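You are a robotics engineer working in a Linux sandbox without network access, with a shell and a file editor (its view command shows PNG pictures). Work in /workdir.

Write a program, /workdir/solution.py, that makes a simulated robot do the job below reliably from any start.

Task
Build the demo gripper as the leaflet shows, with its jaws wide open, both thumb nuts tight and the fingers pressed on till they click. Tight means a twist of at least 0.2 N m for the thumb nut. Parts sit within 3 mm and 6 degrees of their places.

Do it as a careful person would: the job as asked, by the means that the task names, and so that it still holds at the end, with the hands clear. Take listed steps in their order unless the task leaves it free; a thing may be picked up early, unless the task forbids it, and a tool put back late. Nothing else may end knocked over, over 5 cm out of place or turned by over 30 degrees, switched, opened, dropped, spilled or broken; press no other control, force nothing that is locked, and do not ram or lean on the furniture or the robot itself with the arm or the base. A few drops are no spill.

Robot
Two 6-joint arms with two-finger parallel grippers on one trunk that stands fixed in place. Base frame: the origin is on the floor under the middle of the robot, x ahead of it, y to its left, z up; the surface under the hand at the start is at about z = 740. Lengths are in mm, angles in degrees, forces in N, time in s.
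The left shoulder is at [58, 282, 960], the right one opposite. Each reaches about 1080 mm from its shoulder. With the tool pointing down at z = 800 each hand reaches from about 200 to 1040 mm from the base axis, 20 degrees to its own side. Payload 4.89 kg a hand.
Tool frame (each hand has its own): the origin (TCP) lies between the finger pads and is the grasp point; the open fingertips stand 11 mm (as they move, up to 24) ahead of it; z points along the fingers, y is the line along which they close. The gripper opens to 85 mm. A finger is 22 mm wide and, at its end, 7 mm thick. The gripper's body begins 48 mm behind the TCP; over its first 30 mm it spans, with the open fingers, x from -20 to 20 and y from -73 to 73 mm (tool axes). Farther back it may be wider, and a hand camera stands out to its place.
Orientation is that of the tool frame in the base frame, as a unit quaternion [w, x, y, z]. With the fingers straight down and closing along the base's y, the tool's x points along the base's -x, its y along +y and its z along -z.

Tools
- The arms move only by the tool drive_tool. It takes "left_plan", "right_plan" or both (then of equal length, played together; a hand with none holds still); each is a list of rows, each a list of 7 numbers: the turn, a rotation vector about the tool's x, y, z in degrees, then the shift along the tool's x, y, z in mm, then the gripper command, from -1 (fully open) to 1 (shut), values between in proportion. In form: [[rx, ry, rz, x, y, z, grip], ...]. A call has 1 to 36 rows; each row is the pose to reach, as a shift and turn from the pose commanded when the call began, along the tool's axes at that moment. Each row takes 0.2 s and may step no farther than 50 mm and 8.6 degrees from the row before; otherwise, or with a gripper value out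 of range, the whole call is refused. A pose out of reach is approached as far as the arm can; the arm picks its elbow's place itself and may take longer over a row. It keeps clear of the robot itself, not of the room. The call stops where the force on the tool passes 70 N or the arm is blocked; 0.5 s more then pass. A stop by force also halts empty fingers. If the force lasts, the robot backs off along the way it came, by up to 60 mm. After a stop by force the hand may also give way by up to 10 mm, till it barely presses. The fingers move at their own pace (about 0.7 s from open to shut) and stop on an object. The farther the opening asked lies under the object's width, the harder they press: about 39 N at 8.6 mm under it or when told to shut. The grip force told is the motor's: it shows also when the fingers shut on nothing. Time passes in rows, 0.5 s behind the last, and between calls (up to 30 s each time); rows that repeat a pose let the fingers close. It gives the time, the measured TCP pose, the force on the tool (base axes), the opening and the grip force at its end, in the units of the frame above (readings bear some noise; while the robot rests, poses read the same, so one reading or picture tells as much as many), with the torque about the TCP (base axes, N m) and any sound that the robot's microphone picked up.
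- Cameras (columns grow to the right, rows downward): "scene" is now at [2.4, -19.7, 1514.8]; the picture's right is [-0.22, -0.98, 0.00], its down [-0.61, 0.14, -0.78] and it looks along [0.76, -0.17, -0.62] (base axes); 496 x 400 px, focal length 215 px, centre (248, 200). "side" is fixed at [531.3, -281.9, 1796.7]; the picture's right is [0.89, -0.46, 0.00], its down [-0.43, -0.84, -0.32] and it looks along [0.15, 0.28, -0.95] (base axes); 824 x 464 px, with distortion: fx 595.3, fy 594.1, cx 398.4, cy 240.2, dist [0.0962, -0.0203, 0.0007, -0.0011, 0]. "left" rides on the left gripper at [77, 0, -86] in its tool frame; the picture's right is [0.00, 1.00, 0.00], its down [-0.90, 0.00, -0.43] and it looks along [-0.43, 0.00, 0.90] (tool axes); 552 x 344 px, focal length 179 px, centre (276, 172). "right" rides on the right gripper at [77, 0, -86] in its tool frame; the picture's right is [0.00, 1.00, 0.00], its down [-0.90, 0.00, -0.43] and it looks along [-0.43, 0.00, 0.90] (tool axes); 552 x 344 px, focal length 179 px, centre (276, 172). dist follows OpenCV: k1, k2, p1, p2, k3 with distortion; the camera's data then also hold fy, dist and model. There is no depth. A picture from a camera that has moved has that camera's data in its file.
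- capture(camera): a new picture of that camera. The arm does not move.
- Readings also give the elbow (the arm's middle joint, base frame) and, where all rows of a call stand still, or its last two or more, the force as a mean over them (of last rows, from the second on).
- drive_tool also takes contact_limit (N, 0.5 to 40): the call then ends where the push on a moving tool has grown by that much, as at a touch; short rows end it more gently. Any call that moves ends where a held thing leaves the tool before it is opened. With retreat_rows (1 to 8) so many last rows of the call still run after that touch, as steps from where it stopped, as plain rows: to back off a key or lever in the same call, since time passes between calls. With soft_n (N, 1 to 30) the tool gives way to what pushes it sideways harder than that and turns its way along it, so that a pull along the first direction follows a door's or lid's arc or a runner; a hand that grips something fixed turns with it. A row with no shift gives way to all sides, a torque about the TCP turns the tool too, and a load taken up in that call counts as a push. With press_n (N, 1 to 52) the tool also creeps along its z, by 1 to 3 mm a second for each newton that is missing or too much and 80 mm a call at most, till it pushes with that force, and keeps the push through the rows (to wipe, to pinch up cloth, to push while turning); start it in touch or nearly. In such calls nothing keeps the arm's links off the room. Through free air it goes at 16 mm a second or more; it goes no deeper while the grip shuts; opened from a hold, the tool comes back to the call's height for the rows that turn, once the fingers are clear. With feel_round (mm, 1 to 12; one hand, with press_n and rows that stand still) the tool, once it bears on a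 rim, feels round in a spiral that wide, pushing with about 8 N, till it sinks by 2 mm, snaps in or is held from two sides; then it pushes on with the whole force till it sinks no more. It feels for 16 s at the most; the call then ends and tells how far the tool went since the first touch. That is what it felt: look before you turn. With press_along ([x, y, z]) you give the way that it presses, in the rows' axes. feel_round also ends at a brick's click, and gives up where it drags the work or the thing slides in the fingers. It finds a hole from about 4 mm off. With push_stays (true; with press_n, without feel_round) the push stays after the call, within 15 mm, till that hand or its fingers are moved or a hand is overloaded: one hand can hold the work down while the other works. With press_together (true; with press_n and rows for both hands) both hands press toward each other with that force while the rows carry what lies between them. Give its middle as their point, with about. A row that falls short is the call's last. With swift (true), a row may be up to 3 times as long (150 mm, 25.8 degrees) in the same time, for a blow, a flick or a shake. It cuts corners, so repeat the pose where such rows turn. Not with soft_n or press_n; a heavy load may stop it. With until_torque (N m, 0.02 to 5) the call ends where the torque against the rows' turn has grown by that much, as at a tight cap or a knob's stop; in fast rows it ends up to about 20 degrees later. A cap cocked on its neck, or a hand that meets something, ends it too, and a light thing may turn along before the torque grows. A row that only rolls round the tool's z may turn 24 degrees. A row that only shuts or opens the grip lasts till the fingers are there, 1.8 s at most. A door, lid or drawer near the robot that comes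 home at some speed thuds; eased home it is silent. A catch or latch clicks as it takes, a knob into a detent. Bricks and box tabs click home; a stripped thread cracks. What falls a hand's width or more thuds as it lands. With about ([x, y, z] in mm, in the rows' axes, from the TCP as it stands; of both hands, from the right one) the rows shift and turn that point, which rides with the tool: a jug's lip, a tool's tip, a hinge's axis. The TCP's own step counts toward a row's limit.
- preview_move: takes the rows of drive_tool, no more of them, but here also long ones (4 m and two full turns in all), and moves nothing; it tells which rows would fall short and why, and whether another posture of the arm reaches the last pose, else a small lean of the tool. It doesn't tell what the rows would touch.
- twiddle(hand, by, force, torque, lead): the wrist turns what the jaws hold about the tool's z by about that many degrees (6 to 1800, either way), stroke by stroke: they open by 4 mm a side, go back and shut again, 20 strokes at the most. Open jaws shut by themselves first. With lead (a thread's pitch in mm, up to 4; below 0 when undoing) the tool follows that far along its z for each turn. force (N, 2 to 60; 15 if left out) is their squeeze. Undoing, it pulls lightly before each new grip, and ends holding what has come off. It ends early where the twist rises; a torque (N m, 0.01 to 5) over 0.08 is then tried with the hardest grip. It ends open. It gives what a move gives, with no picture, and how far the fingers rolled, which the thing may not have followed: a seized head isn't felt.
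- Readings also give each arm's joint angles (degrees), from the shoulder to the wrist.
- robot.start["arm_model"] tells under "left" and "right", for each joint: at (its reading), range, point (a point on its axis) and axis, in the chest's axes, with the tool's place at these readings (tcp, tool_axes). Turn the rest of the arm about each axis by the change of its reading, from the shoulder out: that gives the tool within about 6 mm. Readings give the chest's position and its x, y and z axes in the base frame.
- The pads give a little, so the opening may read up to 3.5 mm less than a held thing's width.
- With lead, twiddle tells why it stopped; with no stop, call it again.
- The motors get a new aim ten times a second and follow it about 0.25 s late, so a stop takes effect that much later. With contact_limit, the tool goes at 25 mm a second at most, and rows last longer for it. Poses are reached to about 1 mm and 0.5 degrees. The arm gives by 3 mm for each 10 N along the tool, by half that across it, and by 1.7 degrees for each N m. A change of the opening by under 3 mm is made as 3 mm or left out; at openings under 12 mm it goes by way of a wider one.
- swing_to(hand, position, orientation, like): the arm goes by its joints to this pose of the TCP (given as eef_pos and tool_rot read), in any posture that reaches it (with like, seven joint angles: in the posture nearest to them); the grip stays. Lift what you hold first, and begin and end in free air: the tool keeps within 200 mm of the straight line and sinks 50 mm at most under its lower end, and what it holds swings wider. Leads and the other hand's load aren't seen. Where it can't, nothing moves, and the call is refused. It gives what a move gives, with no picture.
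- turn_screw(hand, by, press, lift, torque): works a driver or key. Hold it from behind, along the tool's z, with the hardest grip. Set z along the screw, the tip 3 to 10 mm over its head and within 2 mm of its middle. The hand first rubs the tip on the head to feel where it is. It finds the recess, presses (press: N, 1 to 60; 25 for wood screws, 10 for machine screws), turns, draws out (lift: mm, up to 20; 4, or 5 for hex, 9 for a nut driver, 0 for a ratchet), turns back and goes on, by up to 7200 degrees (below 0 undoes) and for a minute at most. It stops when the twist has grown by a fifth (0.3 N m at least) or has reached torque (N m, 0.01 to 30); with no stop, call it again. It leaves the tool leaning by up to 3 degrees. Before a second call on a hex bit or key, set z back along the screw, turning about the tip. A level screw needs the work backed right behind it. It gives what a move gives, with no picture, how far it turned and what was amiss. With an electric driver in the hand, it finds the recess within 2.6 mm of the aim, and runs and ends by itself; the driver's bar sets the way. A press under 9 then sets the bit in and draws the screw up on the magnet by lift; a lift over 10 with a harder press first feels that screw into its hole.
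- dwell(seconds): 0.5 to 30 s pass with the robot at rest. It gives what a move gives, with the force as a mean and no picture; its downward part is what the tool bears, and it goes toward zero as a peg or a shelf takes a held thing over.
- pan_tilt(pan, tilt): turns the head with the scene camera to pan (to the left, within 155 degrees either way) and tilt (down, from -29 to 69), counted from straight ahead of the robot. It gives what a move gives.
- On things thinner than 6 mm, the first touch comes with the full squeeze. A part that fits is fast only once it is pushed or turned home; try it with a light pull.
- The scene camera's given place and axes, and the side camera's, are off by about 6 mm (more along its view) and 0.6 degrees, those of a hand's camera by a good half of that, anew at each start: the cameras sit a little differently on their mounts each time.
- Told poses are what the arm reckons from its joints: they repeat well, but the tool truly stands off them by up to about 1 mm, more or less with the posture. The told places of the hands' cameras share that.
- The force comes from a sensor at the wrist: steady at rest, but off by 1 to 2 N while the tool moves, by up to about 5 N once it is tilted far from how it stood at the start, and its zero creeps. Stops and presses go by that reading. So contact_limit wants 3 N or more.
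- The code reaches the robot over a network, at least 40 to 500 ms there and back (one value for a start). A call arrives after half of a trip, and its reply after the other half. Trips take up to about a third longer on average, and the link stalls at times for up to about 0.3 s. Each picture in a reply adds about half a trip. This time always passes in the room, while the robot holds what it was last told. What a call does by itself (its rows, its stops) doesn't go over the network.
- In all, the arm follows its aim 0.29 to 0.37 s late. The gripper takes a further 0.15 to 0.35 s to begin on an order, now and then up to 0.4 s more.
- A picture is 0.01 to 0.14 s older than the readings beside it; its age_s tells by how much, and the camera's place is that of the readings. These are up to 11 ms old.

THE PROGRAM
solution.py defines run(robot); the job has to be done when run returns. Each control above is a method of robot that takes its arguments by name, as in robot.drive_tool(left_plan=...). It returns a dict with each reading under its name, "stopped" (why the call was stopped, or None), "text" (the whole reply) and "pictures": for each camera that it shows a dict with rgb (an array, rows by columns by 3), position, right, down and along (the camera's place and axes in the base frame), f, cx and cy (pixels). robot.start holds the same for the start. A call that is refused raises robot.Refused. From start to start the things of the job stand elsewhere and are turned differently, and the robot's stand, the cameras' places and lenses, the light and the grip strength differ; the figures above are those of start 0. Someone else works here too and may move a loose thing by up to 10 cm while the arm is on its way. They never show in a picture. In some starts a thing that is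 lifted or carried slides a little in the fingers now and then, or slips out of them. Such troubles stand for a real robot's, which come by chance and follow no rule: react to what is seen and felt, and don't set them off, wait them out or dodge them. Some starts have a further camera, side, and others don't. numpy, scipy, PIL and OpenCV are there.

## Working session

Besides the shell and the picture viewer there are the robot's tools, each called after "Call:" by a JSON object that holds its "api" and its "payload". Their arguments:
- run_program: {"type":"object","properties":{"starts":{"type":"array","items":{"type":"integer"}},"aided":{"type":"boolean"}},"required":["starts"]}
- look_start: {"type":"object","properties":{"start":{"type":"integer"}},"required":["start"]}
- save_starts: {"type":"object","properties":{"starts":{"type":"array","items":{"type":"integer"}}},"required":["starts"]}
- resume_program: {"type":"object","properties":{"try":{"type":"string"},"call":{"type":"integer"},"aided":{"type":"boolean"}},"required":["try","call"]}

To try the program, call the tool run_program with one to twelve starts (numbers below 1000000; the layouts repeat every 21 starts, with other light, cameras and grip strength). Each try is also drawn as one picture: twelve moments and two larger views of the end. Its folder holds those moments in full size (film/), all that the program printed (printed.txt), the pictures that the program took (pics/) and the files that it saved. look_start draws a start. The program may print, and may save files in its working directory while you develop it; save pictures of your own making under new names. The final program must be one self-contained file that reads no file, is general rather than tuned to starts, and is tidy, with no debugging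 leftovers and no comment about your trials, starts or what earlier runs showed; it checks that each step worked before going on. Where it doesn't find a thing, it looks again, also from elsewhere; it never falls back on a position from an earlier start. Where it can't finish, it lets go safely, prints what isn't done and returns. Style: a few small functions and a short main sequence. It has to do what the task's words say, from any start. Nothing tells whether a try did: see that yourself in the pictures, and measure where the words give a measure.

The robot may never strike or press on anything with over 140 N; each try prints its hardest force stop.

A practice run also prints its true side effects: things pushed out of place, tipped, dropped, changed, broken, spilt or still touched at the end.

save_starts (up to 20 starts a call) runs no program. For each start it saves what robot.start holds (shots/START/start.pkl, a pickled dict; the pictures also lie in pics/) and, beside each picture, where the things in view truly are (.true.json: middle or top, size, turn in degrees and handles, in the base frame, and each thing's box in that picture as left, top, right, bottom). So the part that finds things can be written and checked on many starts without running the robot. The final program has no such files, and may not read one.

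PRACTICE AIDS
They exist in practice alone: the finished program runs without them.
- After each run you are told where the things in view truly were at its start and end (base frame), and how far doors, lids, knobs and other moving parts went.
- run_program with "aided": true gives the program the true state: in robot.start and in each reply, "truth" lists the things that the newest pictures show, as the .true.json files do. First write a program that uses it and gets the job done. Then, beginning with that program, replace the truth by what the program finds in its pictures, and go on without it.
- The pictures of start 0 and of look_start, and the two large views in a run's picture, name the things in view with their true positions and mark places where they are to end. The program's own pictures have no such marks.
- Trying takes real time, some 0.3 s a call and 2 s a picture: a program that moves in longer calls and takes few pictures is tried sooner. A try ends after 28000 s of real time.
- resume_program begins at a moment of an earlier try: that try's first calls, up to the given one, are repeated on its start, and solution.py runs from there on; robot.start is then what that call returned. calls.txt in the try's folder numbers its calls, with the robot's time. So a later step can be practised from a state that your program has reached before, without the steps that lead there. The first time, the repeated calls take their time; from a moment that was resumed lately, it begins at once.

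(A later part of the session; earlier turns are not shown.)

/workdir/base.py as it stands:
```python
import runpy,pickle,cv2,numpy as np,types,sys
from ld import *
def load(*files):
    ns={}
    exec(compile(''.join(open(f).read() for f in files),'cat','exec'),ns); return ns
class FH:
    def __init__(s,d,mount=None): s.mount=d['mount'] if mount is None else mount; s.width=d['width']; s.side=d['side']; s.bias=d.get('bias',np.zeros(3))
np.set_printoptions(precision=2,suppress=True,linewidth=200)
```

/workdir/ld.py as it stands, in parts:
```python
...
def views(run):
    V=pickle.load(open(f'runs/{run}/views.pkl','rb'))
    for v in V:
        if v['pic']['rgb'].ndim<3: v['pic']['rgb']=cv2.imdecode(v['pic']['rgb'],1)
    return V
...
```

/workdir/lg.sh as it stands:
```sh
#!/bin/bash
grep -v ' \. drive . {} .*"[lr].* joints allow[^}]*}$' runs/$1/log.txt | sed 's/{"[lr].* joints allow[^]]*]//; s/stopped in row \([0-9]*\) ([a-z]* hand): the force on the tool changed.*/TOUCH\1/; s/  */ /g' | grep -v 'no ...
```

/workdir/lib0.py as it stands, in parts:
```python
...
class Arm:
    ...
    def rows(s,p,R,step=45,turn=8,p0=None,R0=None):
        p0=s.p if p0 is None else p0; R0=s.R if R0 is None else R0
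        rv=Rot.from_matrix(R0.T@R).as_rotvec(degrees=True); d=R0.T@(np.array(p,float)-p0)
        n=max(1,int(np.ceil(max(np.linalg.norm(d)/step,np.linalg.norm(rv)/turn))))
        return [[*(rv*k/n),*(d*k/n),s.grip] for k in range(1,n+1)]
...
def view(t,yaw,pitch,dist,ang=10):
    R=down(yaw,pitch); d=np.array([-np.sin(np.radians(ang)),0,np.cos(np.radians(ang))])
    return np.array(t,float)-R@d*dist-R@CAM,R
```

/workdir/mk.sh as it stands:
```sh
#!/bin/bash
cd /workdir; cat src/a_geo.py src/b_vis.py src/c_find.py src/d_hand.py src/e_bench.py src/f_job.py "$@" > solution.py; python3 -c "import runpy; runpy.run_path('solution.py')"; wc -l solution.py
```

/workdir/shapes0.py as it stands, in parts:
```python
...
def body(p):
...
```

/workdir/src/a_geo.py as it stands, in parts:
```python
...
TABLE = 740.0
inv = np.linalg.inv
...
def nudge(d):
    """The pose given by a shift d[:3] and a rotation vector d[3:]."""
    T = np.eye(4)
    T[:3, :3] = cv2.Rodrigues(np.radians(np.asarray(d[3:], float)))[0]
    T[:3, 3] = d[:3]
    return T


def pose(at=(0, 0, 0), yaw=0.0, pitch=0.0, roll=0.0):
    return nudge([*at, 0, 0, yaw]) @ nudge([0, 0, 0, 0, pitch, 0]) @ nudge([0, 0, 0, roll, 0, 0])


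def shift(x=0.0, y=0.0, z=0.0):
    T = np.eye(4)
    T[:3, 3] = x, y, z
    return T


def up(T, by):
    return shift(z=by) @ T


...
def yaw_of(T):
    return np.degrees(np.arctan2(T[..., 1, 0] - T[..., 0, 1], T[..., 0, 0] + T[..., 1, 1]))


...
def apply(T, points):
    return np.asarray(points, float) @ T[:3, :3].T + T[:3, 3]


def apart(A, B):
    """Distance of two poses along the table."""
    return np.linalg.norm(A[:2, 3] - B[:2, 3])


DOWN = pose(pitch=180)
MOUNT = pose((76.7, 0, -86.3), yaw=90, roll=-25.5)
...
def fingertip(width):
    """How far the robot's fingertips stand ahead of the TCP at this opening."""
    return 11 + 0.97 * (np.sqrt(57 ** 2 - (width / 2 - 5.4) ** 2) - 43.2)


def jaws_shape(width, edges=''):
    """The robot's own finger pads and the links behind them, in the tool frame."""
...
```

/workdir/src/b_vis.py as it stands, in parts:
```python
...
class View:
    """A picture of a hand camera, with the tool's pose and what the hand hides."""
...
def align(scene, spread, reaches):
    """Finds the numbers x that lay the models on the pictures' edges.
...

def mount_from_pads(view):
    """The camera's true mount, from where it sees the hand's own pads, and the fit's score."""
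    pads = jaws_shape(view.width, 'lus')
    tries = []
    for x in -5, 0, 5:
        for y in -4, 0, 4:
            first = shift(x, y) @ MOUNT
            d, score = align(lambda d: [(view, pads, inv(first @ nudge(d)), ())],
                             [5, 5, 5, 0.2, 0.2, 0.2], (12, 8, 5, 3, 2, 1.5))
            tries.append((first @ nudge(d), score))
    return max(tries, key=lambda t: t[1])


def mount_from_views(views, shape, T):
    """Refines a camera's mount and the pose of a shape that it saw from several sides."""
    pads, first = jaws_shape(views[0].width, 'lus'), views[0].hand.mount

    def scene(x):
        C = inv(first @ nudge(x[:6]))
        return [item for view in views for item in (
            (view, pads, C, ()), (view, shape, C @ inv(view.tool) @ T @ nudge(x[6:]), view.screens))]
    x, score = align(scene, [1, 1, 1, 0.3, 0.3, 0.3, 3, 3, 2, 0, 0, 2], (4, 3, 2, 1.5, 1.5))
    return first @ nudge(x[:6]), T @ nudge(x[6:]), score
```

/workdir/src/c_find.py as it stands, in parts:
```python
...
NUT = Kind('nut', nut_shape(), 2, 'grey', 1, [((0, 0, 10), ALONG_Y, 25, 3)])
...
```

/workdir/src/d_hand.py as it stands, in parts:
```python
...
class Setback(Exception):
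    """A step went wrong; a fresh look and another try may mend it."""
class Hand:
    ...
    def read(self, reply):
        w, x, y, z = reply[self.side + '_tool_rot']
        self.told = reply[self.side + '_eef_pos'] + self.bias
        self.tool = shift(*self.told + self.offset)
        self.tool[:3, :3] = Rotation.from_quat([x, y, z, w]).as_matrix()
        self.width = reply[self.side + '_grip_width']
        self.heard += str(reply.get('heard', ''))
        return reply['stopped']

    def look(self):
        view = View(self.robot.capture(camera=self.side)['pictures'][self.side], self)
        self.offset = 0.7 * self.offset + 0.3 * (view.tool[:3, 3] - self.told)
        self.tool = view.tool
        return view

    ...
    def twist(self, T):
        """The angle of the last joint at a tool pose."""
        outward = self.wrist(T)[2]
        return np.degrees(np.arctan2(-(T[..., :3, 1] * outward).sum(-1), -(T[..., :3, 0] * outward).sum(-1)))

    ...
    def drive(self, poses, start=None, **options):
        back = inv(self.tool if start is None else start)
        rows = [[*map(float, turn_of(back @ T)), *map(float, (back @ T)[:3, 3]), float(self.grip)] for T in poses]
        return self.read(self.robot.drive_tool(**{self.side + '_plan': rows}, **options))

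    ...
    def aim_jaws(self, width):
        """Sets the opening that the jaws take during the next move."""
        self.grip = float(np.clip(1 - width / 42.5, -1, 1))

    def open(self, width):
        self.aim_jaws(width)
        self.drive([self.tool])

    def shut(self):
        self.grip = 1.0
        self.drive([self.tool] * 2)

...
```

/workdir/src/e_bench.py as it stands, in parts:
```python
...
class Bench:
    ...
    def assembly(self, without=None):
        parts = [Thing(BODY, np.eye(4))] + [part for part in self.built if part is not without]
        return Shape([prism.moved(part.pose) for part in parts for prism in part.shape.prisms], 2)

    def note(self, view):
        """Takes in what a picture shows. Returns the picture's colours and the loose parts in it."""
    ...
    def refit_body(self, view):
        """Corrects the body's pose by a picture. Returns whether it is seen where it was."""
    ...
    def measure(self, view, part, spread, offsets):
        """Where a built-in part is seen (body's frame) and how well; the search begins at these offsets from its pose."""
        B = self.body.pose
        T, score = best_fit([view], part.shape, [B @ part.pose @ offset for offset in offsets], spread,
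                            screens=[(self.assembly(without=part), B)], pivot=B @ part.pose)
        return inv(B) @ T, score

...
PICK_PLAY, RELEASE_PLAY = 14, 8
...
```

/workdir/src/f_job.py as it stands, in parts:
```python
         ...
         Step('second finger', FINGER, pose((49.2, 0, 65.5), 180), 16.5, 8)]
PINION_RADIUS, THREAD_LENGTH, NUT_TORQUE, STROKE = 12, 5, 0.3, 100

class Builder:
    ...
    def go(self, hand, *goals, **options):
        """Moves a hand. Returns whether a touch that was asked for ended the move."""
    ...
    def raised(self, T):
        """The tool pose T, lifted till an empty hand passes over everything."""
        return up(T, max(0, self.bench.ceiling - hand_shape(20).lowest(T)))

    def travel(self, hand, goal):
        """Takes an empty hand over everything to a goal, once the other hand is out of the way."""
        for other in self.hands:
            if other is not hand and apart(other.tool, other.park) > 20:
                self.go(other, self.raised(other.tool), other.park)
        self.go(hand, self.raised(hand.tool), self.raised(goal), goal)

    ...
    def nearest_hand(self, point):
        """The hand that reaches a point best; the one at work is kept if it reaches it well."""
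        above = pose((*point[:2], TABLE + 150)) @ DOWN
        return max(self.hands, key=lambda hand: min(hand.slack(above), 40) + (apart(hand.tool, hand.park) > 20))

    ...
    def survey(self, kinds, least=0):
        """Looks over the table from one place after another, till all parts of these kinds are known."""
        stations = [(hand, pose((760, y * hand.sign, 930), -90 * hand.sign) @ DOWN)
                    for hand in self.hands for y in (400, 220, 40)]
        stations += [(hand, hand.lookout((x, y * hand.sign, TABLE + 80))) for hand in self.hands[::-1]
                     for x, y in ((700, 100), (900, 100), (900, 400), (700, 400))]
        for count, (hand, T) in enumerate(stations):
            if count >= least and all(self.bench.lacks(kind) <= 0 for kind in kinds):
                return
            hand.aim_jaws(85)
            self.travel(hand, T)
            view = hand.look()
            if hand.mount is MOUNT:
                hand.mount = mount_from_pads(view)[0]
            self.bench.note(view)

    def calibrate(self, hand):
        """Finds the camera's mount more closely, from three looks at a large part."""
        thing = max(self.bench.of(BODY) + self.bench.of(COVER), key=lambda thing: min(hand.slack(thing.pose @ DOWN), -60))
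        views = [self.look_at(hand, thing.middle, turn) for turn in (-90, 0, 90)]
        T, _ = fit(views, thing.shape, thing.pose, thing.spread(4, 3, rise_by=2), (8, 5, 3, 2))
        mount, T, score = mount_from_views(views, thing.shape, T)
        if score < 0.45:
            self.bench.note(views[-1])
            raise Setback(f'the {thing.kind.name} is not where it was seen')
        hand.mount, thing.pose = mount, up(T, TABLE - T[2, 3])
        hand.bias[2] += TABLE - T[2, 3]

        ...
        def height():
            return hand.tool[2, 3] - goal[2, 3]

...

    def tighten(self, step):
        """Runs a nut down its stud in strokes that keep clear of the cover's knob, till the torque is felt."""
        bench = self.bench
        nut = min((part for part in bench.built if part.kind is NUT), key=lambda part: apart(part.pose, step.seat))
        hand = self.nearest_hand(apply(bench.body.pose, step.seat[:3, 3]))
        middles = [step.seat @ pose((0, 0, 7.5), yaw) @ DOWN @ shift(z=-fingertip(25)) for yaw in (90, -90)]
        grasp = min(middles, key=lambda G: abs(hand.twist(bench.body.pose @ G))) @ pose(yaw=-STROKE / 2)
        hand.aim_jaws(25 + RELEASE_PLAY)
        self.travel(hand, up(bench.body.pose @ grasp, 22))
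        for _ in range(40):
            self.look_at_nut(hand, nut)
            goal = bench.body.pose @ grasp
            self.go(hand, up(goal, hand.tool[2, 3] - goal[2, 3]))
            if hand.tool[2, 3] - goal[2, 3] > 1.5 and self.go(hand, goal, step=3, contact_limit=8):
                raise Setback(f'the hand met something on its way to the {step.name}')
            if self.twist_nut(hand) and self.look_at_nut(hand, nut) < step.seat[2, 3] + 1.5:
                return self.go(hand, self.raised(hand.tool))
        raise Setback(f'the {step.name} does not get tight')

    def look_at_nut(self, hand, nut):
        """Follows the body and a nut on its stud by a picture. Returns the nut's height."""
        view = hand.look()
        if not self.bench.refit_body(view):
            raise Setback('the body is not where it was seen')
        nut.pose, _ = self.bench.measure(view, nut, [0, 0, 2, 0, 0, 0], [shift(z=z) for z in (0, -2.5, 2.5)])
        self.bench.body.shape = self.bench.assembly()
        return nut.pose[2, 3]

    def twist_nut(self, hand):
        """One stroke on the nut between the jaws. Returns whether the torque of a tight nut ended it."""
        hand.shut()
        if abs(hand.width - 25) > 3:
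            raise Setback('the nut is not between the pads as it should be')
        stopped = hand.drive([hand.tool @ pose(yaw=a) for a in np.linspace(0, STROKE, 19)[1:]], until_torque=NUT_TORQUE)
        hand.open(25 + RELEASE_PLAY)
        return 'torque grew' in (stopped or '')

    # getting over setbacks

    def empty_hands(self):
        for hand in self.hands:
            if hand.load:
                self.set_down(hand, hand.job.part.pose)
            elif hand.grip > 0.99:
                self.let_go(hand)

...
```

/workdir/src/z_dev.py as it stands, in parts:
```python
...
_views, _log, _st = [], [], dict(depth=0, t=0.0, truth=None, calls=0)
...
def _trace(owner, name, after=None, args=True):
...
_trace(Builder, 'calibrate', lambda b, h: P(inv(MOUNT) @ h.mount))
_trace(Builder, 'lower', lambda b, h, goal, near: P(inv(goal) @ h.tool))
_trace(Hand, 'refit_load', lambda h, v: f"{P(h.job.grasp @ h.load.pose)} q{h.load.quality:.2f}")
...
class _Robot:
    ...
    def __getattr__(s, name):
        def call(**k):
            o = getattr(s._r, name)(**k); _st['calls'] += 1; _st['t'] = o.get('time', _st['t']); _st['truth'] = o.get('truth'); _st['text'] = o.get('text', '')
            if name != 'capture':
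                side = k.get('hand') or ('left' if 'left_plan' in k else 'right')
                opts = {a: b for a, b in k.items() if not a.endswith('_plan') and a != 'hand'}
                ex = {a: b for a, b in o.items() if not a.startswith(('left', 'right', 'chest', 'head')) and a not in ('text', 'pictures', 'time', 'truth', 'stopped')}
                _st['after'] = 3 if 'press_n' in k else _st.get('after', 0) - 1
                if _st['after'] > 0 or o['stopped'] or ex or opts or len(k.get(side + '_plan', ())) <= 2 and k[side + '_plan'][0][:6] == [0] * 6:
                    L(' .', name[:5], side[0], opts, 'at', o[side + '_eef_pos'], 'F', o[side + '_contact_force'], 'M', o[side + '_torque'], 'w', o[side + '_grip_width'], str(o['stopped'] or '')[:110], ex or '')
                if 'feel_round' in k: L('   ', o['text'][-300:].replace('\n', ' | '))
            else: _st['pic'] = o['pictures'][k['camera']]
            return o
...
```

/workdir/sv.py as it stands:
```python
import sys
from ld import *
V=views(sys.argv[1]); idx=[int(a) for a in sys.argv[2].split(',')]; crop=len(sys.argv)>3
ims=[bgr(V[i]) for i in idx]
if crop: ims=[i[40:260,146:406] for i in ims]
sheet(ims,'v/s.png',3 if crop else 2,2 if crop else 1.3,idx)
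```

View /workdir/runs/013_start43/film.png

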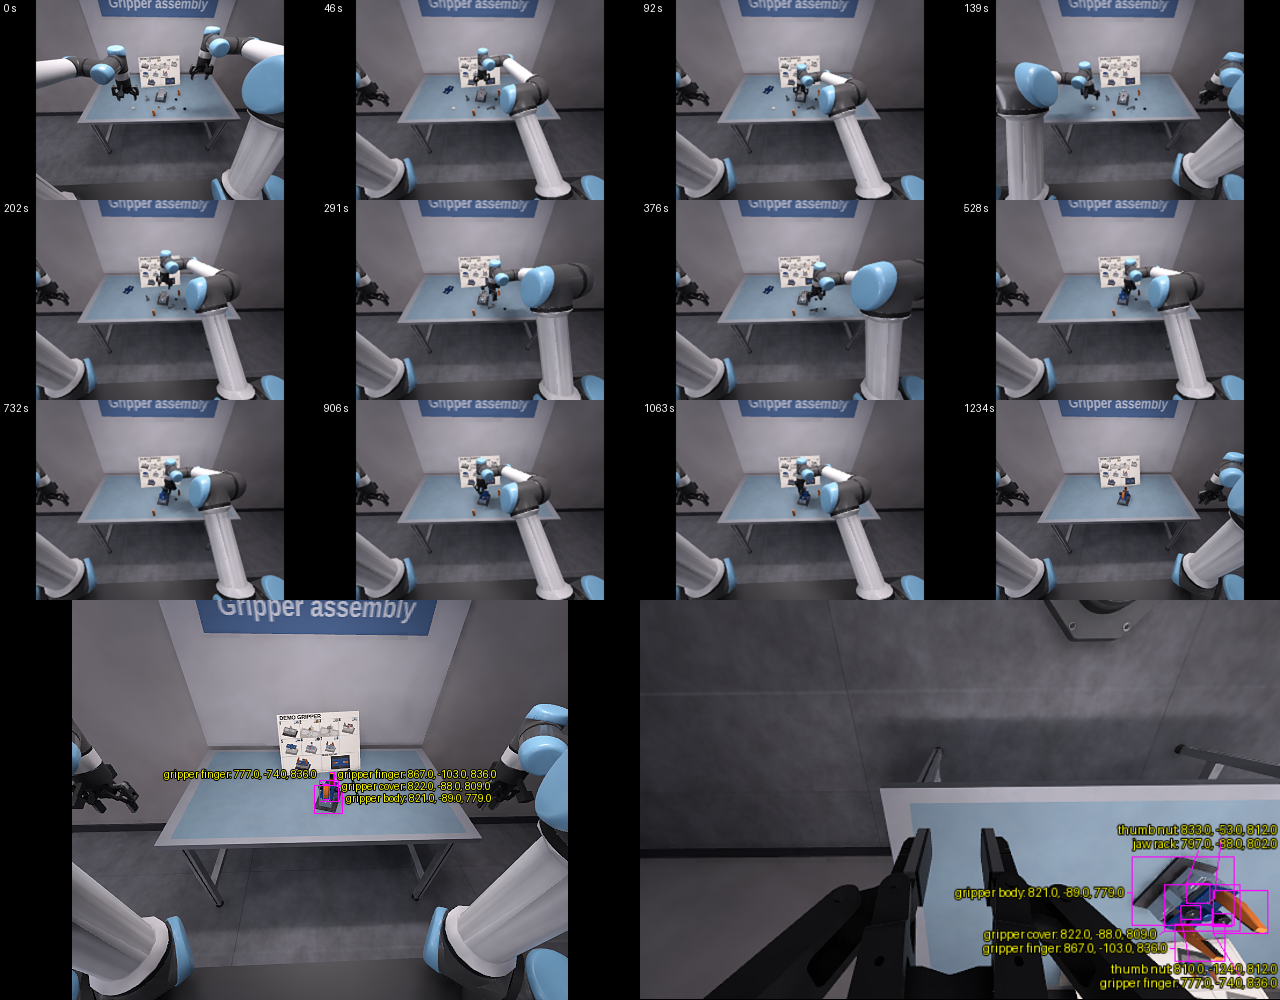

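```bash
cd /workdir && ./lg.sh 013_start44 | sed -n '1,33p' | cut -c1-260; for r in runs/01[23]*; do echo $r $(grep -A1 'mount_from_views' $r/log.txt | grep -- '->' | sed 's/.*-> //; s/  */ /g'); done | cut -c1-260
```

```text
 0.0 #0 survey . (body, bush, pinion, rack, cover, nut, finger)
 7.5 #3 look view0 l [760.0 400.1 930.9] r[127.1 127.4 0.1] 
 7.5 #3 mount_from_pads
 7.5 #3 -> ([76.2 1.1 -84.4] r[-19.9 -20. 88.4], 0.78) 
 7.5 #3 -> (., (<rack [646.7 201.2 740.0] r[ 0. 0. -3.] q0.54>)) 
 11.2 #5 look view1 l [759.3 220.2 930.0] r[127.1 127.4 0.1] 
 11.2 #5 -> (., (<cover [951.8 107.8 740.0] r[ 0. 0. 61.9] q0.59>, <rack [647.0 202.9 740.0] r[ 0. 0. -3.1] q0.70>, <rack [733.4 87.0 740.0] r[ 0. 0. -83.8] q0.71>)) 
 15.5 #7 look view2 l [758.9 40.0 930.3] r[127.7 126.9 0. ] 
 15.5 #7 -> (., (<cover [951.5 107.8 740.0] r[ 0. 0. 62.] q0.88>, <bush [715.3 -116.3 740.0] r[0. 0. 0.] q0.67>, <rack [646.8 202.9 740.0] r[ 0. 0. -2.9] q0.48>, <rack [732.7 87.4 740.0] r[ 0. 0. -83.6] q0.76>, <pinion [622.3 71.4 740.0] r[ 0. 0. 28.1] q0.56>,
 26.2 #10 look view3 r [760.0 -400.3 930.3] r[ 127.1 -127.1 -0.2] 
 26.2 #10 mount_from_pads
 26.2 #10 -> ([73.7 -1.1 -83.5] r[-19.9 -20. 88.4], 0.47) 
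 26.2 #10 -> (., (<finger [771.8 -370.3 740.0] r[ 0. 0. 98.9] q0.63>, <finger [770.1 -287.1 740.0] r[ -0. -0. -127.3] q0.49>, <nut [949.8 -278.9 740.0] r[0. 0. 0.] q0.54>, <nut [725.8 -216.4 740.0] r[0. 0. 0.] q0.77>)) 
 30.9 #12 look view4 r [760.1 -220.2 929.6] r[-127. 127.1 -0.3] 
 30.9 #12 -> True <body [832.4 -110.8 740.0] r[ 0. 0. 69.3] q0.49> 
 30.9 #12 -> (., (<finger [770.9 -293.9 740.0] r[ -0. -0. -130.9] q0.48>, <bush [712.2 -109.7 740.0] r[0. 0. 0.] q0.57>, <nut [949.7 -283.0 740.0] r[0. 0. 0.] q0.68>, <nut [725.5 -222.4 740.0] r[0. 0. 0.] q0.56>, <rack [730.1 99.8 740.0] r[ 0. 0. -84.5] q0.28>
 36.2 #14 look view5 r [759.9 -39.7 930.0] r[ 127.1 -127.2 -0.1] 
 36.2 #14 -> True <body [833.5 -113.8 740.0] r[ 0. 0. 70.7] q0.59> 
 36.2 #14 -> (., (<cover [954.5 112.3 740.0] r[ 0. 0. 61.5] q0.28>, <bush [712.5 -116.0 740.0] r[0. 0. 0.] q0.73>, <rack [641.9 213.6 740.0] r[ 0. 0. -3.5] q0.52>, <rack [731.1 93.4 740.0] r[ 0. 0. -84.6] q0.64>)) 
 36.2 #14 calibrate . right
 45.2 #17 look view6 r [833.7 -113.3 894.3] r[-112.9 -140.2 0. ] 
 49.7 #19 look view7 r [833.6 -114.4 894.4] r[ 19.5 -178.8 -0.2] 
 54.2 #21 look view8 r [833.8 -113.2 893.0] r[-140.1 113. -0.4] 
 54.2 #21 mount_from_views
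 54.2 #21 -> ([73.7 -0.8 -83.4] r[-19.6 -20.2 88.3], [831.4 -114.7 747.1] r[ 0. 0. 70.9], 0.67) 
 54.2 #21 -> [-0.8 1.5 3.9] r[ 0.1 -0.3 -0.2] 
 54.2 #21 calibrate . left
 67.2 #26 look view9 l [813.5 -105.8 892.7] r[145.7 90.3 7.4] 
 71.9 #28 look view10 l [813.3 -105.6 892.1] r[ 39.2 165.5 -2.8] 
 76.8 #30 look view11 l [813.5 -105.5 892.6] r[-91.8 148.2 -13. ] 
 76.8 #30 mount_from_views
 76.8 #30 -> ([76.3 1.4 -84.3] r[-19.9 -20.1 88.5], [831.9 -113.0 739.8] r[ 0. 0. 70.8], 0.70) 
 76.8 #30 -> [1.4 -0.5 2.0] r[ 0. -0.2 0.1] 
runs/012_start0 ([76.9 4.8 -88.3] r[-20.3 -20.2 88.4], [686.6 -35.7 739.0] r[ 0. 0. 69.5], 0.75) ([71.9 0.9 -82.8] r[-20.1 -20.1 88.5], [687.3 -35.9 740.9] r[ 0. 0. 69.6], 0.67)
runs/012_start1 ([76.2 -3.1 -84.0] r[-20.1 -20.3 88.2], [864.2 -63.4 737.9] r[ 0. 0. 168.7], 0.73) ([84.1 1.2 -89.5] r[-20. -19.9 88.3], [865.2 -62.7 740.6] r[ 0. 0. 168.8], 0.70)
runs/012_start11 ([81.1 0.5 -93.9] r[-20. -20.3 88.4], [724.8 31.7 739.0] r[ 0. 0. 151.2], 0.62) ([77.4 0.1 -90.8] r[-20.3 -20.4 88.4], [725.4 32.5 740.9] r[ 0. 0. 151.1], 0.66)
runs/012_start8 ([80.6 -1.8 -84.2] r[-20.1 -19.9 88.2], [837.9 91.3 739.2] r[ 0. 0. 95.9], 0.71) ([81.1 -6.3 -87.2] r[-19.9 -20.3 88.4], [838.5 89.7 741.1] r[ 0. 0. 95.9], 0.67)
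runs/013_start42 ([79.7 -3.5 -85.2] r[-20.6 -20.3 88.3], [687.1 -35.2 739.3] r[ 0. 0. 69.4], 0.75) ([77.7 -0.1 -86.7] r[-20.3 -20.2 88.4], [686.8 -34.9 740.7] r[ 0. 0. 69.5], 0.69)
runs/013_start43 ([78.1 3.5 -81.3] r[-19.8 -20.4 88.7], [864.2 -62.4 738.8] r[ 0. 0. 168.7], 0.69) ([77.5 0.3 -90.3] r[-20.2 -20. 88.8], [863.9 -63.2 741.0] r[ 0. 0. 168.7], 0.68)
runs/013_start44 ([73.7 -0.8 -83.4] r[-19.6 -20.2 88.3], [831.4 -114.7 747.1] r[ 0. 0. 70.9], 0.67) ([76.3 1.4 -84.3] r[-19.9 -20.1 88.5], [831.9 -113.0 739.8] r[ 0. 0. 70.8], 0.70)
runs/013_start45 ([79.1 0.2 -90.9] r[-20.1 -20.1 88. ], [863.9 -106.2 739.5] r[ 0. 0. -0.2], 0.63) ([79.9 -1.4 -88.1] r[-20.4 -20. 88.2], [863.1 -105.4 740.1] r[ 0. 0. -0.1], 0.70)
```

```bash
cd /workdir && cat > q2.py <<'E'
from base import *
import time
globals().update(load('src/a_geo.py','src/b_vis.py','src/c_find.py','src/d_hand.py'))
def pads_fit(view,starts,reaches=(12, 8, 5, 3, 2, 1.5)):
    pads = jaws_shape(view.width, 'lus'); tries=[]
    for s in starts:
        first = shift(*s) @ MOUNT
        d, score = align(lambda d: [(view, pads, inv(first @ nudge(d)), ())], [5, 5, 5, 0.2, 0.2, 0.2], reaches)
        tries.append((round(score,2),((first @ nudge(d))-MOUNT)[:3,3].round(1)))
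    return tries
if __name__=='__main__':
  V=views('013_start44')
  for i in 3,4,5,6,7,8:
    v=View(V[i]['pic'],FH(V[i])); t=time.time()
    r=pads_fit(v,product((-7,0,7),(-6,0,6),(-7,0,7)))
    print(i,round(time.time()-t,1),sorted(r,key=lambda a:-a[0])[:27:3])
E
python3 q2.py | sed 's/array//g; s/np.float64//g' | cut -c1-330; python3 sv.py 013_start44 3,13
```

```text
3 0.5 [((0.82), ([-3.1, -1.1, 10.5])), ((0.4), ([-3.1, -1. ,  2.4])), ((0.33), ([-2.8, -1.2, -6. ])), ((0.29), ([4.3, 5.1, 5.2])), ((0.26), ([ 5.8, -7.5,  5.6])), ((0.25), ([-8.1, -3.7,  7.7])), ((0.24), ([ 5.7, -7.3, -0.5])), ((0.2), ([ 0.7,  2.9, -4.8])), ((0.17), ([-5.1, -1.1, -6.6]))]
4 0.5 [((0.76), ([-3.1, -1.2, 10.5])), ((0.37), ([-4.1, -0.4,  0.2])), ((0.33), ([-4. , -0.4, -4.6])), ((0.31), ([ 0.5, -3.9, -5.5])), ((0.3), ([-8.4, -3.5,  7.7])), ((0.28), ([ 5.1, -8. , -0.6])), ((0.27), ([ 2.6, -0.1,  1.4])), ((0.24), ([ 5.2,  5.5, -4.3])), ((0.18), ([-9. ,  3.8,  5. ]))]
5 0.5 [((0.73), ([-3.1, -1.2, 10.6])), ((0.46), ([-2.9, -1.2,  3.1])), ((0.31), ([-8.1, -3.7,  8. ])), ((0.29), ([ 1. , -5.5,  7.8])), ((0.28), ([-5.1, -2.7,  2.1])), ((0.27), ([-4. , -0.5, -5.3])), ((0.26), ([ 4.5, -7.4, -1.2])), ((0.24), ([ 4.3, -1.3, -7. ])), ((0.21), ([0.8, 5.6, 2.6]))]
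6 0.5 [((0.64), ([-3.1, -1.2, 10.6])), ((0.36), ([0.1, 1.9, 7. ])), ((0.35), ([ 4.2, -1.3,  3.1])), ((0.29), ([ 5.2, -8.2, -2.3])), ((0.28), ([5.5, 5.8, 3. ])), ((0.26), ([ 4.3, -1.3, -4.5])), ((0.25), ([ 5.2,  5.5, -2.8])), ((0.23), ([-0.2,  2.1, -6.5])), ((0.17), ([ 2. ,  6.4, -6.2]))]
7 0.5 [((0.75), ([-3.2, -1.2, 10.6])), ((0.43), ([-3. , -1.1,  2.9])), ((0.36), ([0.1, 1.9, 7.1])), ((0.28), ([-8.2, -3.7,  7.7])), ((0.26), ([5.5, 5.8, 3.4])), ((0.25), ([-2.9, -1.1, -6.7])), ((0.23), ([3.5, 4.5, 3.9])), ((0.21), ([-8.3, -3.6,  1. ])), ((0.17), ([-6.1,  6.2,  2.4]))]
8 0.5 [((0.76), ([-3.1, -1.1, 10.5])), ((0.36), ([-0.4, -4.5,  6.9])), ((0.34), ([-0.2,  2. ,  7. ])), ((0.28), ([-3. , -1.1, -5.5])), ((0.27), ([5.4, 5.9, 3.7])), ((0.24), ([ 0.3, -4.1,  2.7])), ((0.23), ([-5.1, -2.8,  2.7])), ((0.2), ([-0.4, -4.6, -4.9])), ((0.15), ([-3.8, -7. , -7.9]))]
```

View /workdir/v/s.png

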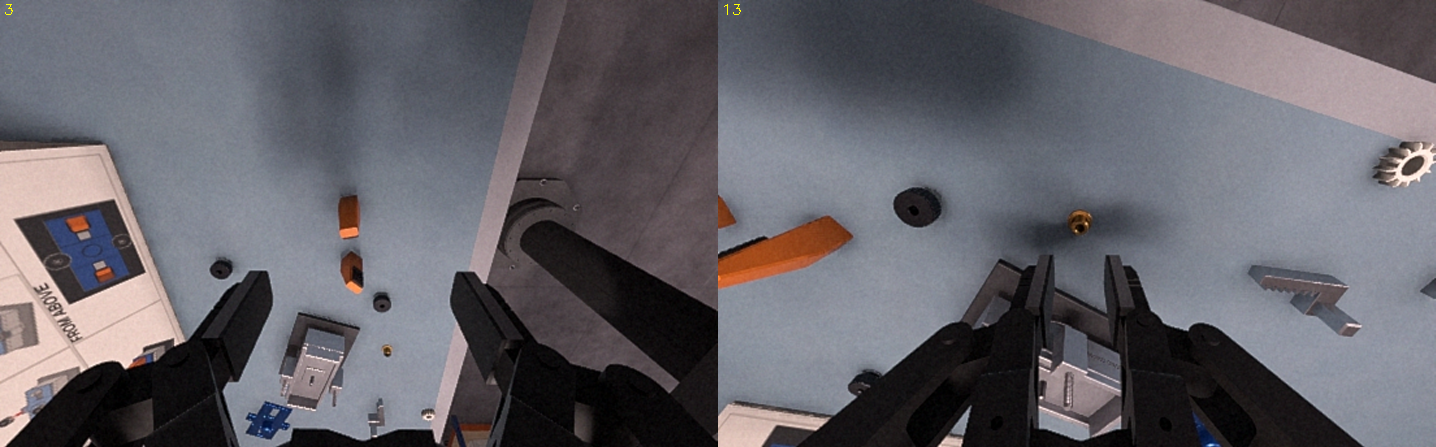

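```bash
cd /workdir && for r in 013_start42 013_start43 013_start45; do echo == $r; python3 - $r <<'E'
import sys,re
L=open(f'runs/{sys.argv[1]}/log.txt').read().split('\n')
on=False;rows=[]
for l in L:
    if 'tighten .' in l: on=True; rows=[]; b=z=''
    if on and ('install .' in l or 'withdraw' in l):
        on=False; print(len(rows)); print('\n'.join(rows[:2]+rows[-5:])); print('   end',b,z)
    if on:
        m=re.search(r'<body \[(.*?) 740.0\] r\[.*? +(\S+) *\] (q\S+)>',l)
        if m: b=' '.join(m.groups())
        m=re.search(r'-> \(\[\S+ \S+ (\S+)\] r.*, (\S+)\)',l)
        if m: z=' '.join(m.groups())
        if 'until_torque' in l: rows.append(f"   {b} nut {z} "+l.split(' F ')[1][:75])
E
done
```

```text
== 013_start42
22
   686.7 -35.0 69.2 q0.69 nut 70.3 0.72 [-0.4, -3.5, 1.1] M [-0.17, -0.03, 0.01] w 24.4  
   687.0 -34.8 69.4 q0.65 nut 70.5 0.63 [-0.5, 0.0, -0.1] M [-0.02, -0.08, 0.01] w 24.8  
   686.4 -34.4 69.3 q0.66 nut 66.3 0.60 [-0.5, -0.3, -0.3] M [0.05, -0.11, 0.01] w 25.2  
   686.5 -34.7 69.3 q0.65 nut 65.9 0.60 [0.1, -0.3, 0.1] M [0.04, -0.07, -0.01] w 24.4  
   686.5 -34.5 69.3 q0.64 nut 65.6 0.53 [0.1, 0.5, 0.0] M [0.04, -0.08, 0.0] w 24.8  
   686.6 -34.5 69.3 q0.66 nut 65.4 0.54 [-0.4, -3.3, 0.1] M [-0.15, 0.03, 0.01] w 25.2  
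   686.5 -34.5 69.3 q0.64 nut 64.9 0.56 [-0.3, 0.3, -0.2] M [-0.02, -0.06, -0.26] w 24.4 stopped in row 16 (right h
   end 686.2 -34.4 69.5 q0.60 64.5 0.59
22
   686.9 -34.7 69.3 q0.70 nut 70.0 0.65 [-0.4, 0.4, -0.2] M [-0.04, -0.07, 0.03] w 25.2  
   686.9 -34.7 69.3 q0.72 nut 70.1 0.64 [-0.8, -0.1, -0.1] M [-0.01, -0.11, 0.01] w 24.8  
   686.9 -34.5 69.3 q0.71 nut 65.7 0.59 [-0.9, -2.5, 0.4] M [0.02, -0.14, 0.0] w 24.4  
   686.6 -34.3 69.3 q0.72 nut 65.6 0.62 [-0.4, -3.0, -0.1] M [-0.03, -0.1, 0.01] w 25.2  
   686.8 -34.2 69.3 q0.71 nut 65.2 0.58 [-0.8, -0.3, -0.1] M [0.02, -0.08, 0.01] w 24.8  
   687.0 -34.4 69.3 q0.73 nut 64.9 0.50 [-1.6, -3.0, 0.5] M [-0.01, -0.17, 0.0] w 24.4  
   687.0 -34.4 69.3 q0.72 nut 64.6 0.53 [-0.9, -0.1, -0.2] M [0.04, -0.15, -0.22] w 24.4 stopped in row 18 (right h
   end 686.8 -34.5 69.3 q0.69 64.1 0.55
== 013_start43
25
   825.6 -81.8 168.8 q0.63 nut 70.1 0.56 [0.0, -0.3, -0.2] M [0.09, 0.05, 0.02] w 25.2  
   825.6 -82.2 169. q0.63 nut 70.6 0.58 [1.5, 1.7, -0.2] M [0.23, 0.01, 0.02] w 24.8  
   824.3 -84.9 166.5 q0.63 nut 65.7 0.56 [6.9, 3.3, -0.1] M [-0.06, -0.21, 0.02] w 24.4  
   824.0 -85.1 166.2 q0.64 nut 65.8 0.56 [0.0, -0.4, -0.4] M [0.22, 0.08, 0.18] w 24.4  
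   824.0 -85.4 165.9 q0.63 nut 64.2 0.50 [-1.7, -0.5, 0.3] M [-0.11, 0.16, -0.08] w 24.8  
   822.4 -87.1 164.3 q0.62 nut 63.8 0.47 [-1.8, -1.7, 0.3] M [-0.18, 0.14, 0.09] w 24.8  
   821.5 -87.9 162.1 q0.63 nut 63.5 0.51 [-0.4, 0.4, 0.2] M [0.01, 0.08, -0.1] w 24.4 stopped in row 3 (right hand):
   end 821.2 -87.8 161.5 q0.61 63.8 0.51
22
   821.3 -87.9 161.9 q0.60 nut 69.8 0.65 [0.2, -0.6, 0.2] M [0.07, 0.03, 0.03] w 24.4  
   821.3 -88.3 162.1 q0.62 nut 69.5 0.63 [0.4, -0.7, 0.3] M [-0.13, 0.02, 0.02] w 25.2  
   821.2 -88.0 162.1 q0.61 nut 65.0 0.66 [0.3, -0.2, -0.2] M [-0.02, 0.0, 0.01] w 25.2  
   821.2 -87.9 162.1 q0.62 nut 64.9 0.59 [0.2, -0.2, -0.1] M [-0.01, 0.01, 0.02] w 24.4  
   821.2 -87.9 162.1 q0.60 nut 64.1 0.54 [2.9, -1.9, -0.6] M [0.0, 0.03, 0.03] w 25.2  
   821.1 -88.0 162.1 q0.60 nut 64.1 0.54 [0.4, -0.3, -0.5] M [0.05, 0.07, 0.02] w 25.2  
   821.3 -87.9 162.2 q0.61 nut 63.6 0.53 [0.6, 0.5, -0.4] M [-0.06, 0.06, -0.19] w 24.4 stopped in row 16 (right han
   end 821.2 -87.9 162.1 q0.58 63.4 0.59
== 013_start45
23
   844.7 -145.6 0.3 q0.67 nut 70.6 0.78 [-3.9, -3.1, 0.8] M [-0.09, 0.0, 0.02] w 24.4  
   844.6 -145.7 0.4 q0.63 nut 70.0 0.70 [-3.0, -0.4, 0.9] M [0.0, 0.05, 0.02] w 25.2  
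   848.9 -138.3 -5.4 q0.62 nut 65.7 0.50 [-3.1, 0.2, 0.0] M [-0.12, 0.06, 0.02] w 25.2  
   848.7 -138.4 -5.4 q0.58 nut 65.0 0.56 [0.7, 0.6, 0.0] M [-0.08, 0.1, 0.03] w 24.4  
   849.0 -138.0 -5.3 q0.60 nut 64.6 0.51 [0.0, 1.4, -0.1] M [0.0, 0.0, 0.03] w 25.2  
   849.0 -138.0 -5.4 q0.63 nut 64.2 0.57 [0.3, 3.8, 0.5] M [0.03, 0.01, 0.26] w 25.2  
   848.8 -138.1 -5.3 q0.62 nut 64.2 0.57 [-0.4, 0.1, -0.2] M [-0.11, 0.15, -0.21] w 24.4 stopped in row 3 (right han
   end 848.9 -138.2 -5.4 q0.63 64.1 0.53
23
   849.1 -138.1 -5.4 q0.61 nut 70.2 0.69 [0.7, -2.5, 0.2] M [-0.06, 0.12, 0.03] w 24.8  
   849.0 -138.1 -5.3 q0.61 nut 70.2 0.64 [-2.0, 0.5, -1.5] M [-0.06, 0.13, -0.01] w 24.4  
   849.0 -138.9 -5.7 q0.60 nut 65.7 0.50 [-0.2, 0.9, 0.7] M [-0.08, 0.02, 0.02] w 24.8  
   848.8 -139.0 -5.8 q0.61 nut 65.2 0.45 [-3.2, 0.4, 0.8] M [-0.06, 0.21, 0.03] w 24.4  
   848.7 -138.8 -5.7 q0.59 nut 64.8 0.47 [-0.2, 1.2, 0.6] M [-0.06, 0.03, 0.01] w 25.2  
   848.8 -139.2 -5.9 q0.60 nut 64.4 0.50 [-0.9, 3.6, 0.0] M [-0.03, 0.01, 0.06] w 24.8  
   848.6 -139.3 -5.8 q0.60 nut 64.4 0.48 [-0.5, 0.5, 1.1] M [-0.06, -0.09, -0.27] w 24.4 stopped in row 5 (right han
   end 848.7 -139.2 -5.9 q0.53 64.4 0.48
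```

```bash
cd /workdir && cat > ed.py <<'E'
def sub(f,a,b):
    f='src/'+f; s=open(f).read(); assert s.count(a)==1,(f,a,s.count(a)); open(f,'w').write(s.replace(a,b))
def between(f,a,b,new):
    f='src/'+f; s=open(f).read(); i=s.index(a); j=s.index(b,i) if b else len(s); open(f,'w').write(s[:i]+new+s[j:])
E
python3 - <<'E'
from ed import *
between('b_vis.py','def mount_from_pads','def mount_from_views','''def mount_from_pads(view):
    """The camera's true mount, from where it sees the hand's own pads."""
    pads = jaws_shape(view.width, 'lus')

    def refined(first):
        d, score = align(lambda d: [(view, pads, inv(first @ nudge(d)), ())], [5, 5, 5, 0.2, 0.2, 0.2], (8, 5, 3, 2, 1.5))
        return score, first @ nudge(d)
    starts = product(range(-12, 13, 4), range(-12, 13, 4), range(-15, 16, 5))
    return max((refined(shift(*start) @ MOUNT) for start in starts), key=lambda found: found[0])[1]


''')
sub('f_job.py','mount_from_pads(view)[0]','mount_from_pads(view)')
sub('f_job.py','''        if score < 0.45:
            self.bench.note(views[-1])
            raise Setback(f'the {thing.kind.name} is not where it was seen')
''','''        if score < 0.45 or abs(T[2, 3] - TABLE) > 4:
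            hand.mount = MOUNT
            raise Setback(f'the {hand.side} camera does not see the {thing.kind.name} where it should')
''')
sub('d_hand.py',"""        self.width = reply[self.side + '_grip_width']
""","""        self.width, self.torque = reply[self.side + '_grip_width'], reply[self.side + '_torque'][2]
""")
between('f_job.py','    def tighten','    # getting over','''    def tighten(self, step):
        """Runs a nut down its stud, in strokes that keep clear of the cover's knob, and twists it tight."""
        bench = self.bench
        nut = min((part for part in bench.built if part.kind is NUT), key=lambda part: apart(part.pose, step.seat))
        hand = self.nearest_hand(apply(bench.body.pose, step.seat[:3, 3]))
        middles = [step.seat @ pose((0, 0, 7.5), yaw) @ DOWN @ shift(z=-fingertip(25)) for yaw in (90, -90)]
        grasp = min(middles, key=lambda G: abs(hand.twist(bench.body.pose @ G))) @ pose(yaw=-STROKE / 2)
        hand.aim_jaws(25 + RELEASE_PLAY)
        self.travel(hand, up(bench.body.pose @ grasp, 22))
        self.look_at_nut(hand, nut)
        start, resists = bench.body.pose @ grasp, False
        self.go(hand, up(start, 22))
        if self.go(hand, start, step=3, contact_limit=8):
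            raise Setback(f'the hand met something on its way to the {step.name}')
        for _ in range(40):
            resists, torque = self.twist_nut(hand, gently=resists)
            if self.look_at_nut(hand, nut) < step.seat[2, 3] + 2 and torque > TIGHT:
                return self.go(hand, self.raised(hand.tool))
            drift = inv(start) @ bench.body.pose @ grasp
            if np.linalg.norm(drift[:3, 3]) > 2 or abs(yaw_of(drift)) > 2:
                start = start @ drift
            self.go(hand, start)
        raise Setback(f'the {step.name} does not get tight')

    def look_at_nut(self, hand, nut):
        """Follows the body and a nut on its stud by a picture. Returns the nut's height."""
        view = hand.look()
        if not self.bench.refit_body(view):
            raise Setback('the body is not where it was seen')
        nut.pose, _ = self.bench.measure(view, nut, [0, 0, 2, 0, 0, 0], [shift(z=z) for z in (0, -2.5, 2.5)])
        self.bench.body.shape = self.bench.assembly()
        return nut.pose[2, 3]

    def twist_nut(self, hand, gently):
        """One stroke on the nut between the jaws: a quick one till it resists, or gently, with the torque read at rest.

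        Returns whether the nut resists, and the highest torque read.
        """
        zero, torque, stopped = hand.torque, 0.0, None
        hand.shut()
        if abs(hand.width - 25) > 3:
            raise Setback('the nut is not between the pads as it should be')
        if gently:
            for _ in range(20):
                hand.drive([hand.tool @ pose(yaw=3)])
                torque = max(torque, hand.torque - zero)
                if torque > 1.35 * TIGHT:
                    break
        else:
            stopped = hand.drive([hand.tool @ pose(yaw=a) for a in np.linspace(0, STROKE, 16)[1:]], until_torque=0.17)
        hand.open(25 + RELEASE_PLAY)
        return bool(stopped) or torque > 0.1, torque

''')
sub('f_job.py','PINION_RADIUS, THREAD_LENGTH, NUT_TORQUE, STROKE = 12, 5, 0.3, 100','''PINION_RADIUS, THREAD_LENGTH, STROKE = 12, 5, 100
TIGHT = 0.23  # N m, a little over what is asked for''')
sub('z_dev.py',"_trace(Builder, 'lower'","_trace(Builder, 'twist_nut')\n_trace(Builder, 'lower'")
sub('z_dev.py',"if _st['after'] > 0 or o['stopped']","if _st['after'] > 0 or abs(k.get(side + '_plan', [[0] * 7])[0][2] - 3) < 1e-6 or o['stopped']")
sub('z_dev.py',"'w', o[side + '_grip_width'],","'w', o[side + '_grip_width'], 'g', o[side + '_grasp_force'],")
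E
./mk.sh src/z_dev.py; cat > q3.py <<'E'
from base import *
import time
globals().update(load('src/a_geo.py','src/b_vis.py','src/c_find.py','src/d_hand.py'))
for run in ['013_start44','013_start42','013_start43','013_start45','012_start1','012_start11']:
  V=views(run)
  for i in 0,3:
    v=View(V[i]['pic'],FH(V[i])); t=time.time(); M=mount_from_pads(v)
    print(run,i,round(time.time()-t,1),(M-MOUNT)[:3,3].round(1), [ (d['mount']-MOUNT)[:3,3].round(1) for d in V if d['side']==V[i]['side']][-1])
E
python3 q3.py
```

```text
1521 solution.py
013_start44 0 5.2 [-0.4  1.1  1.9] [-0.4  1.4  2. ]
013_start44 3 5.0 [-3.1 -1.1 10.5] [-3.  -0.8  2.9]
013_start42 0 4.6 [ 0.5 -0.  -0.8] [ 1.  -0.1 -0.4]
013_start42 3 4.9 [ 2.3 -3.2  0.4] [ 3.  -3.5  1.1]
013_start43 0 5.0 [ 0.6  0.  -4.2] [ 0.8  0.3 -4. ]
013_start43 3 4.6 [1.3 2.7 4.7] [1.4 3.5 5. ]
013_start45 0 4.5 [ 2.9 -0.9 -2.2] [ 3.2 -1.4 -1.8]
013_start45 3 4.6 [ 2.3  0.6 -5. ] [ 2.4  0.2 -4.6]
012_start1 0 4.8 [ 7.4  1.4 -3.2] [ 7.4  1.2 -3.2]
012_start1 3 4.9 [-0.8 -3.2  2. ] [-0.5 -3.1  2.3]
012_start11 0 4.7 [ 0.1 -0.2 -5.1] [ 0.7  0.1 -4.5]
012_start11 3 4.8 [ 4.1  0.3 -8.1] [ 4.4  0.5 -7.6]
```

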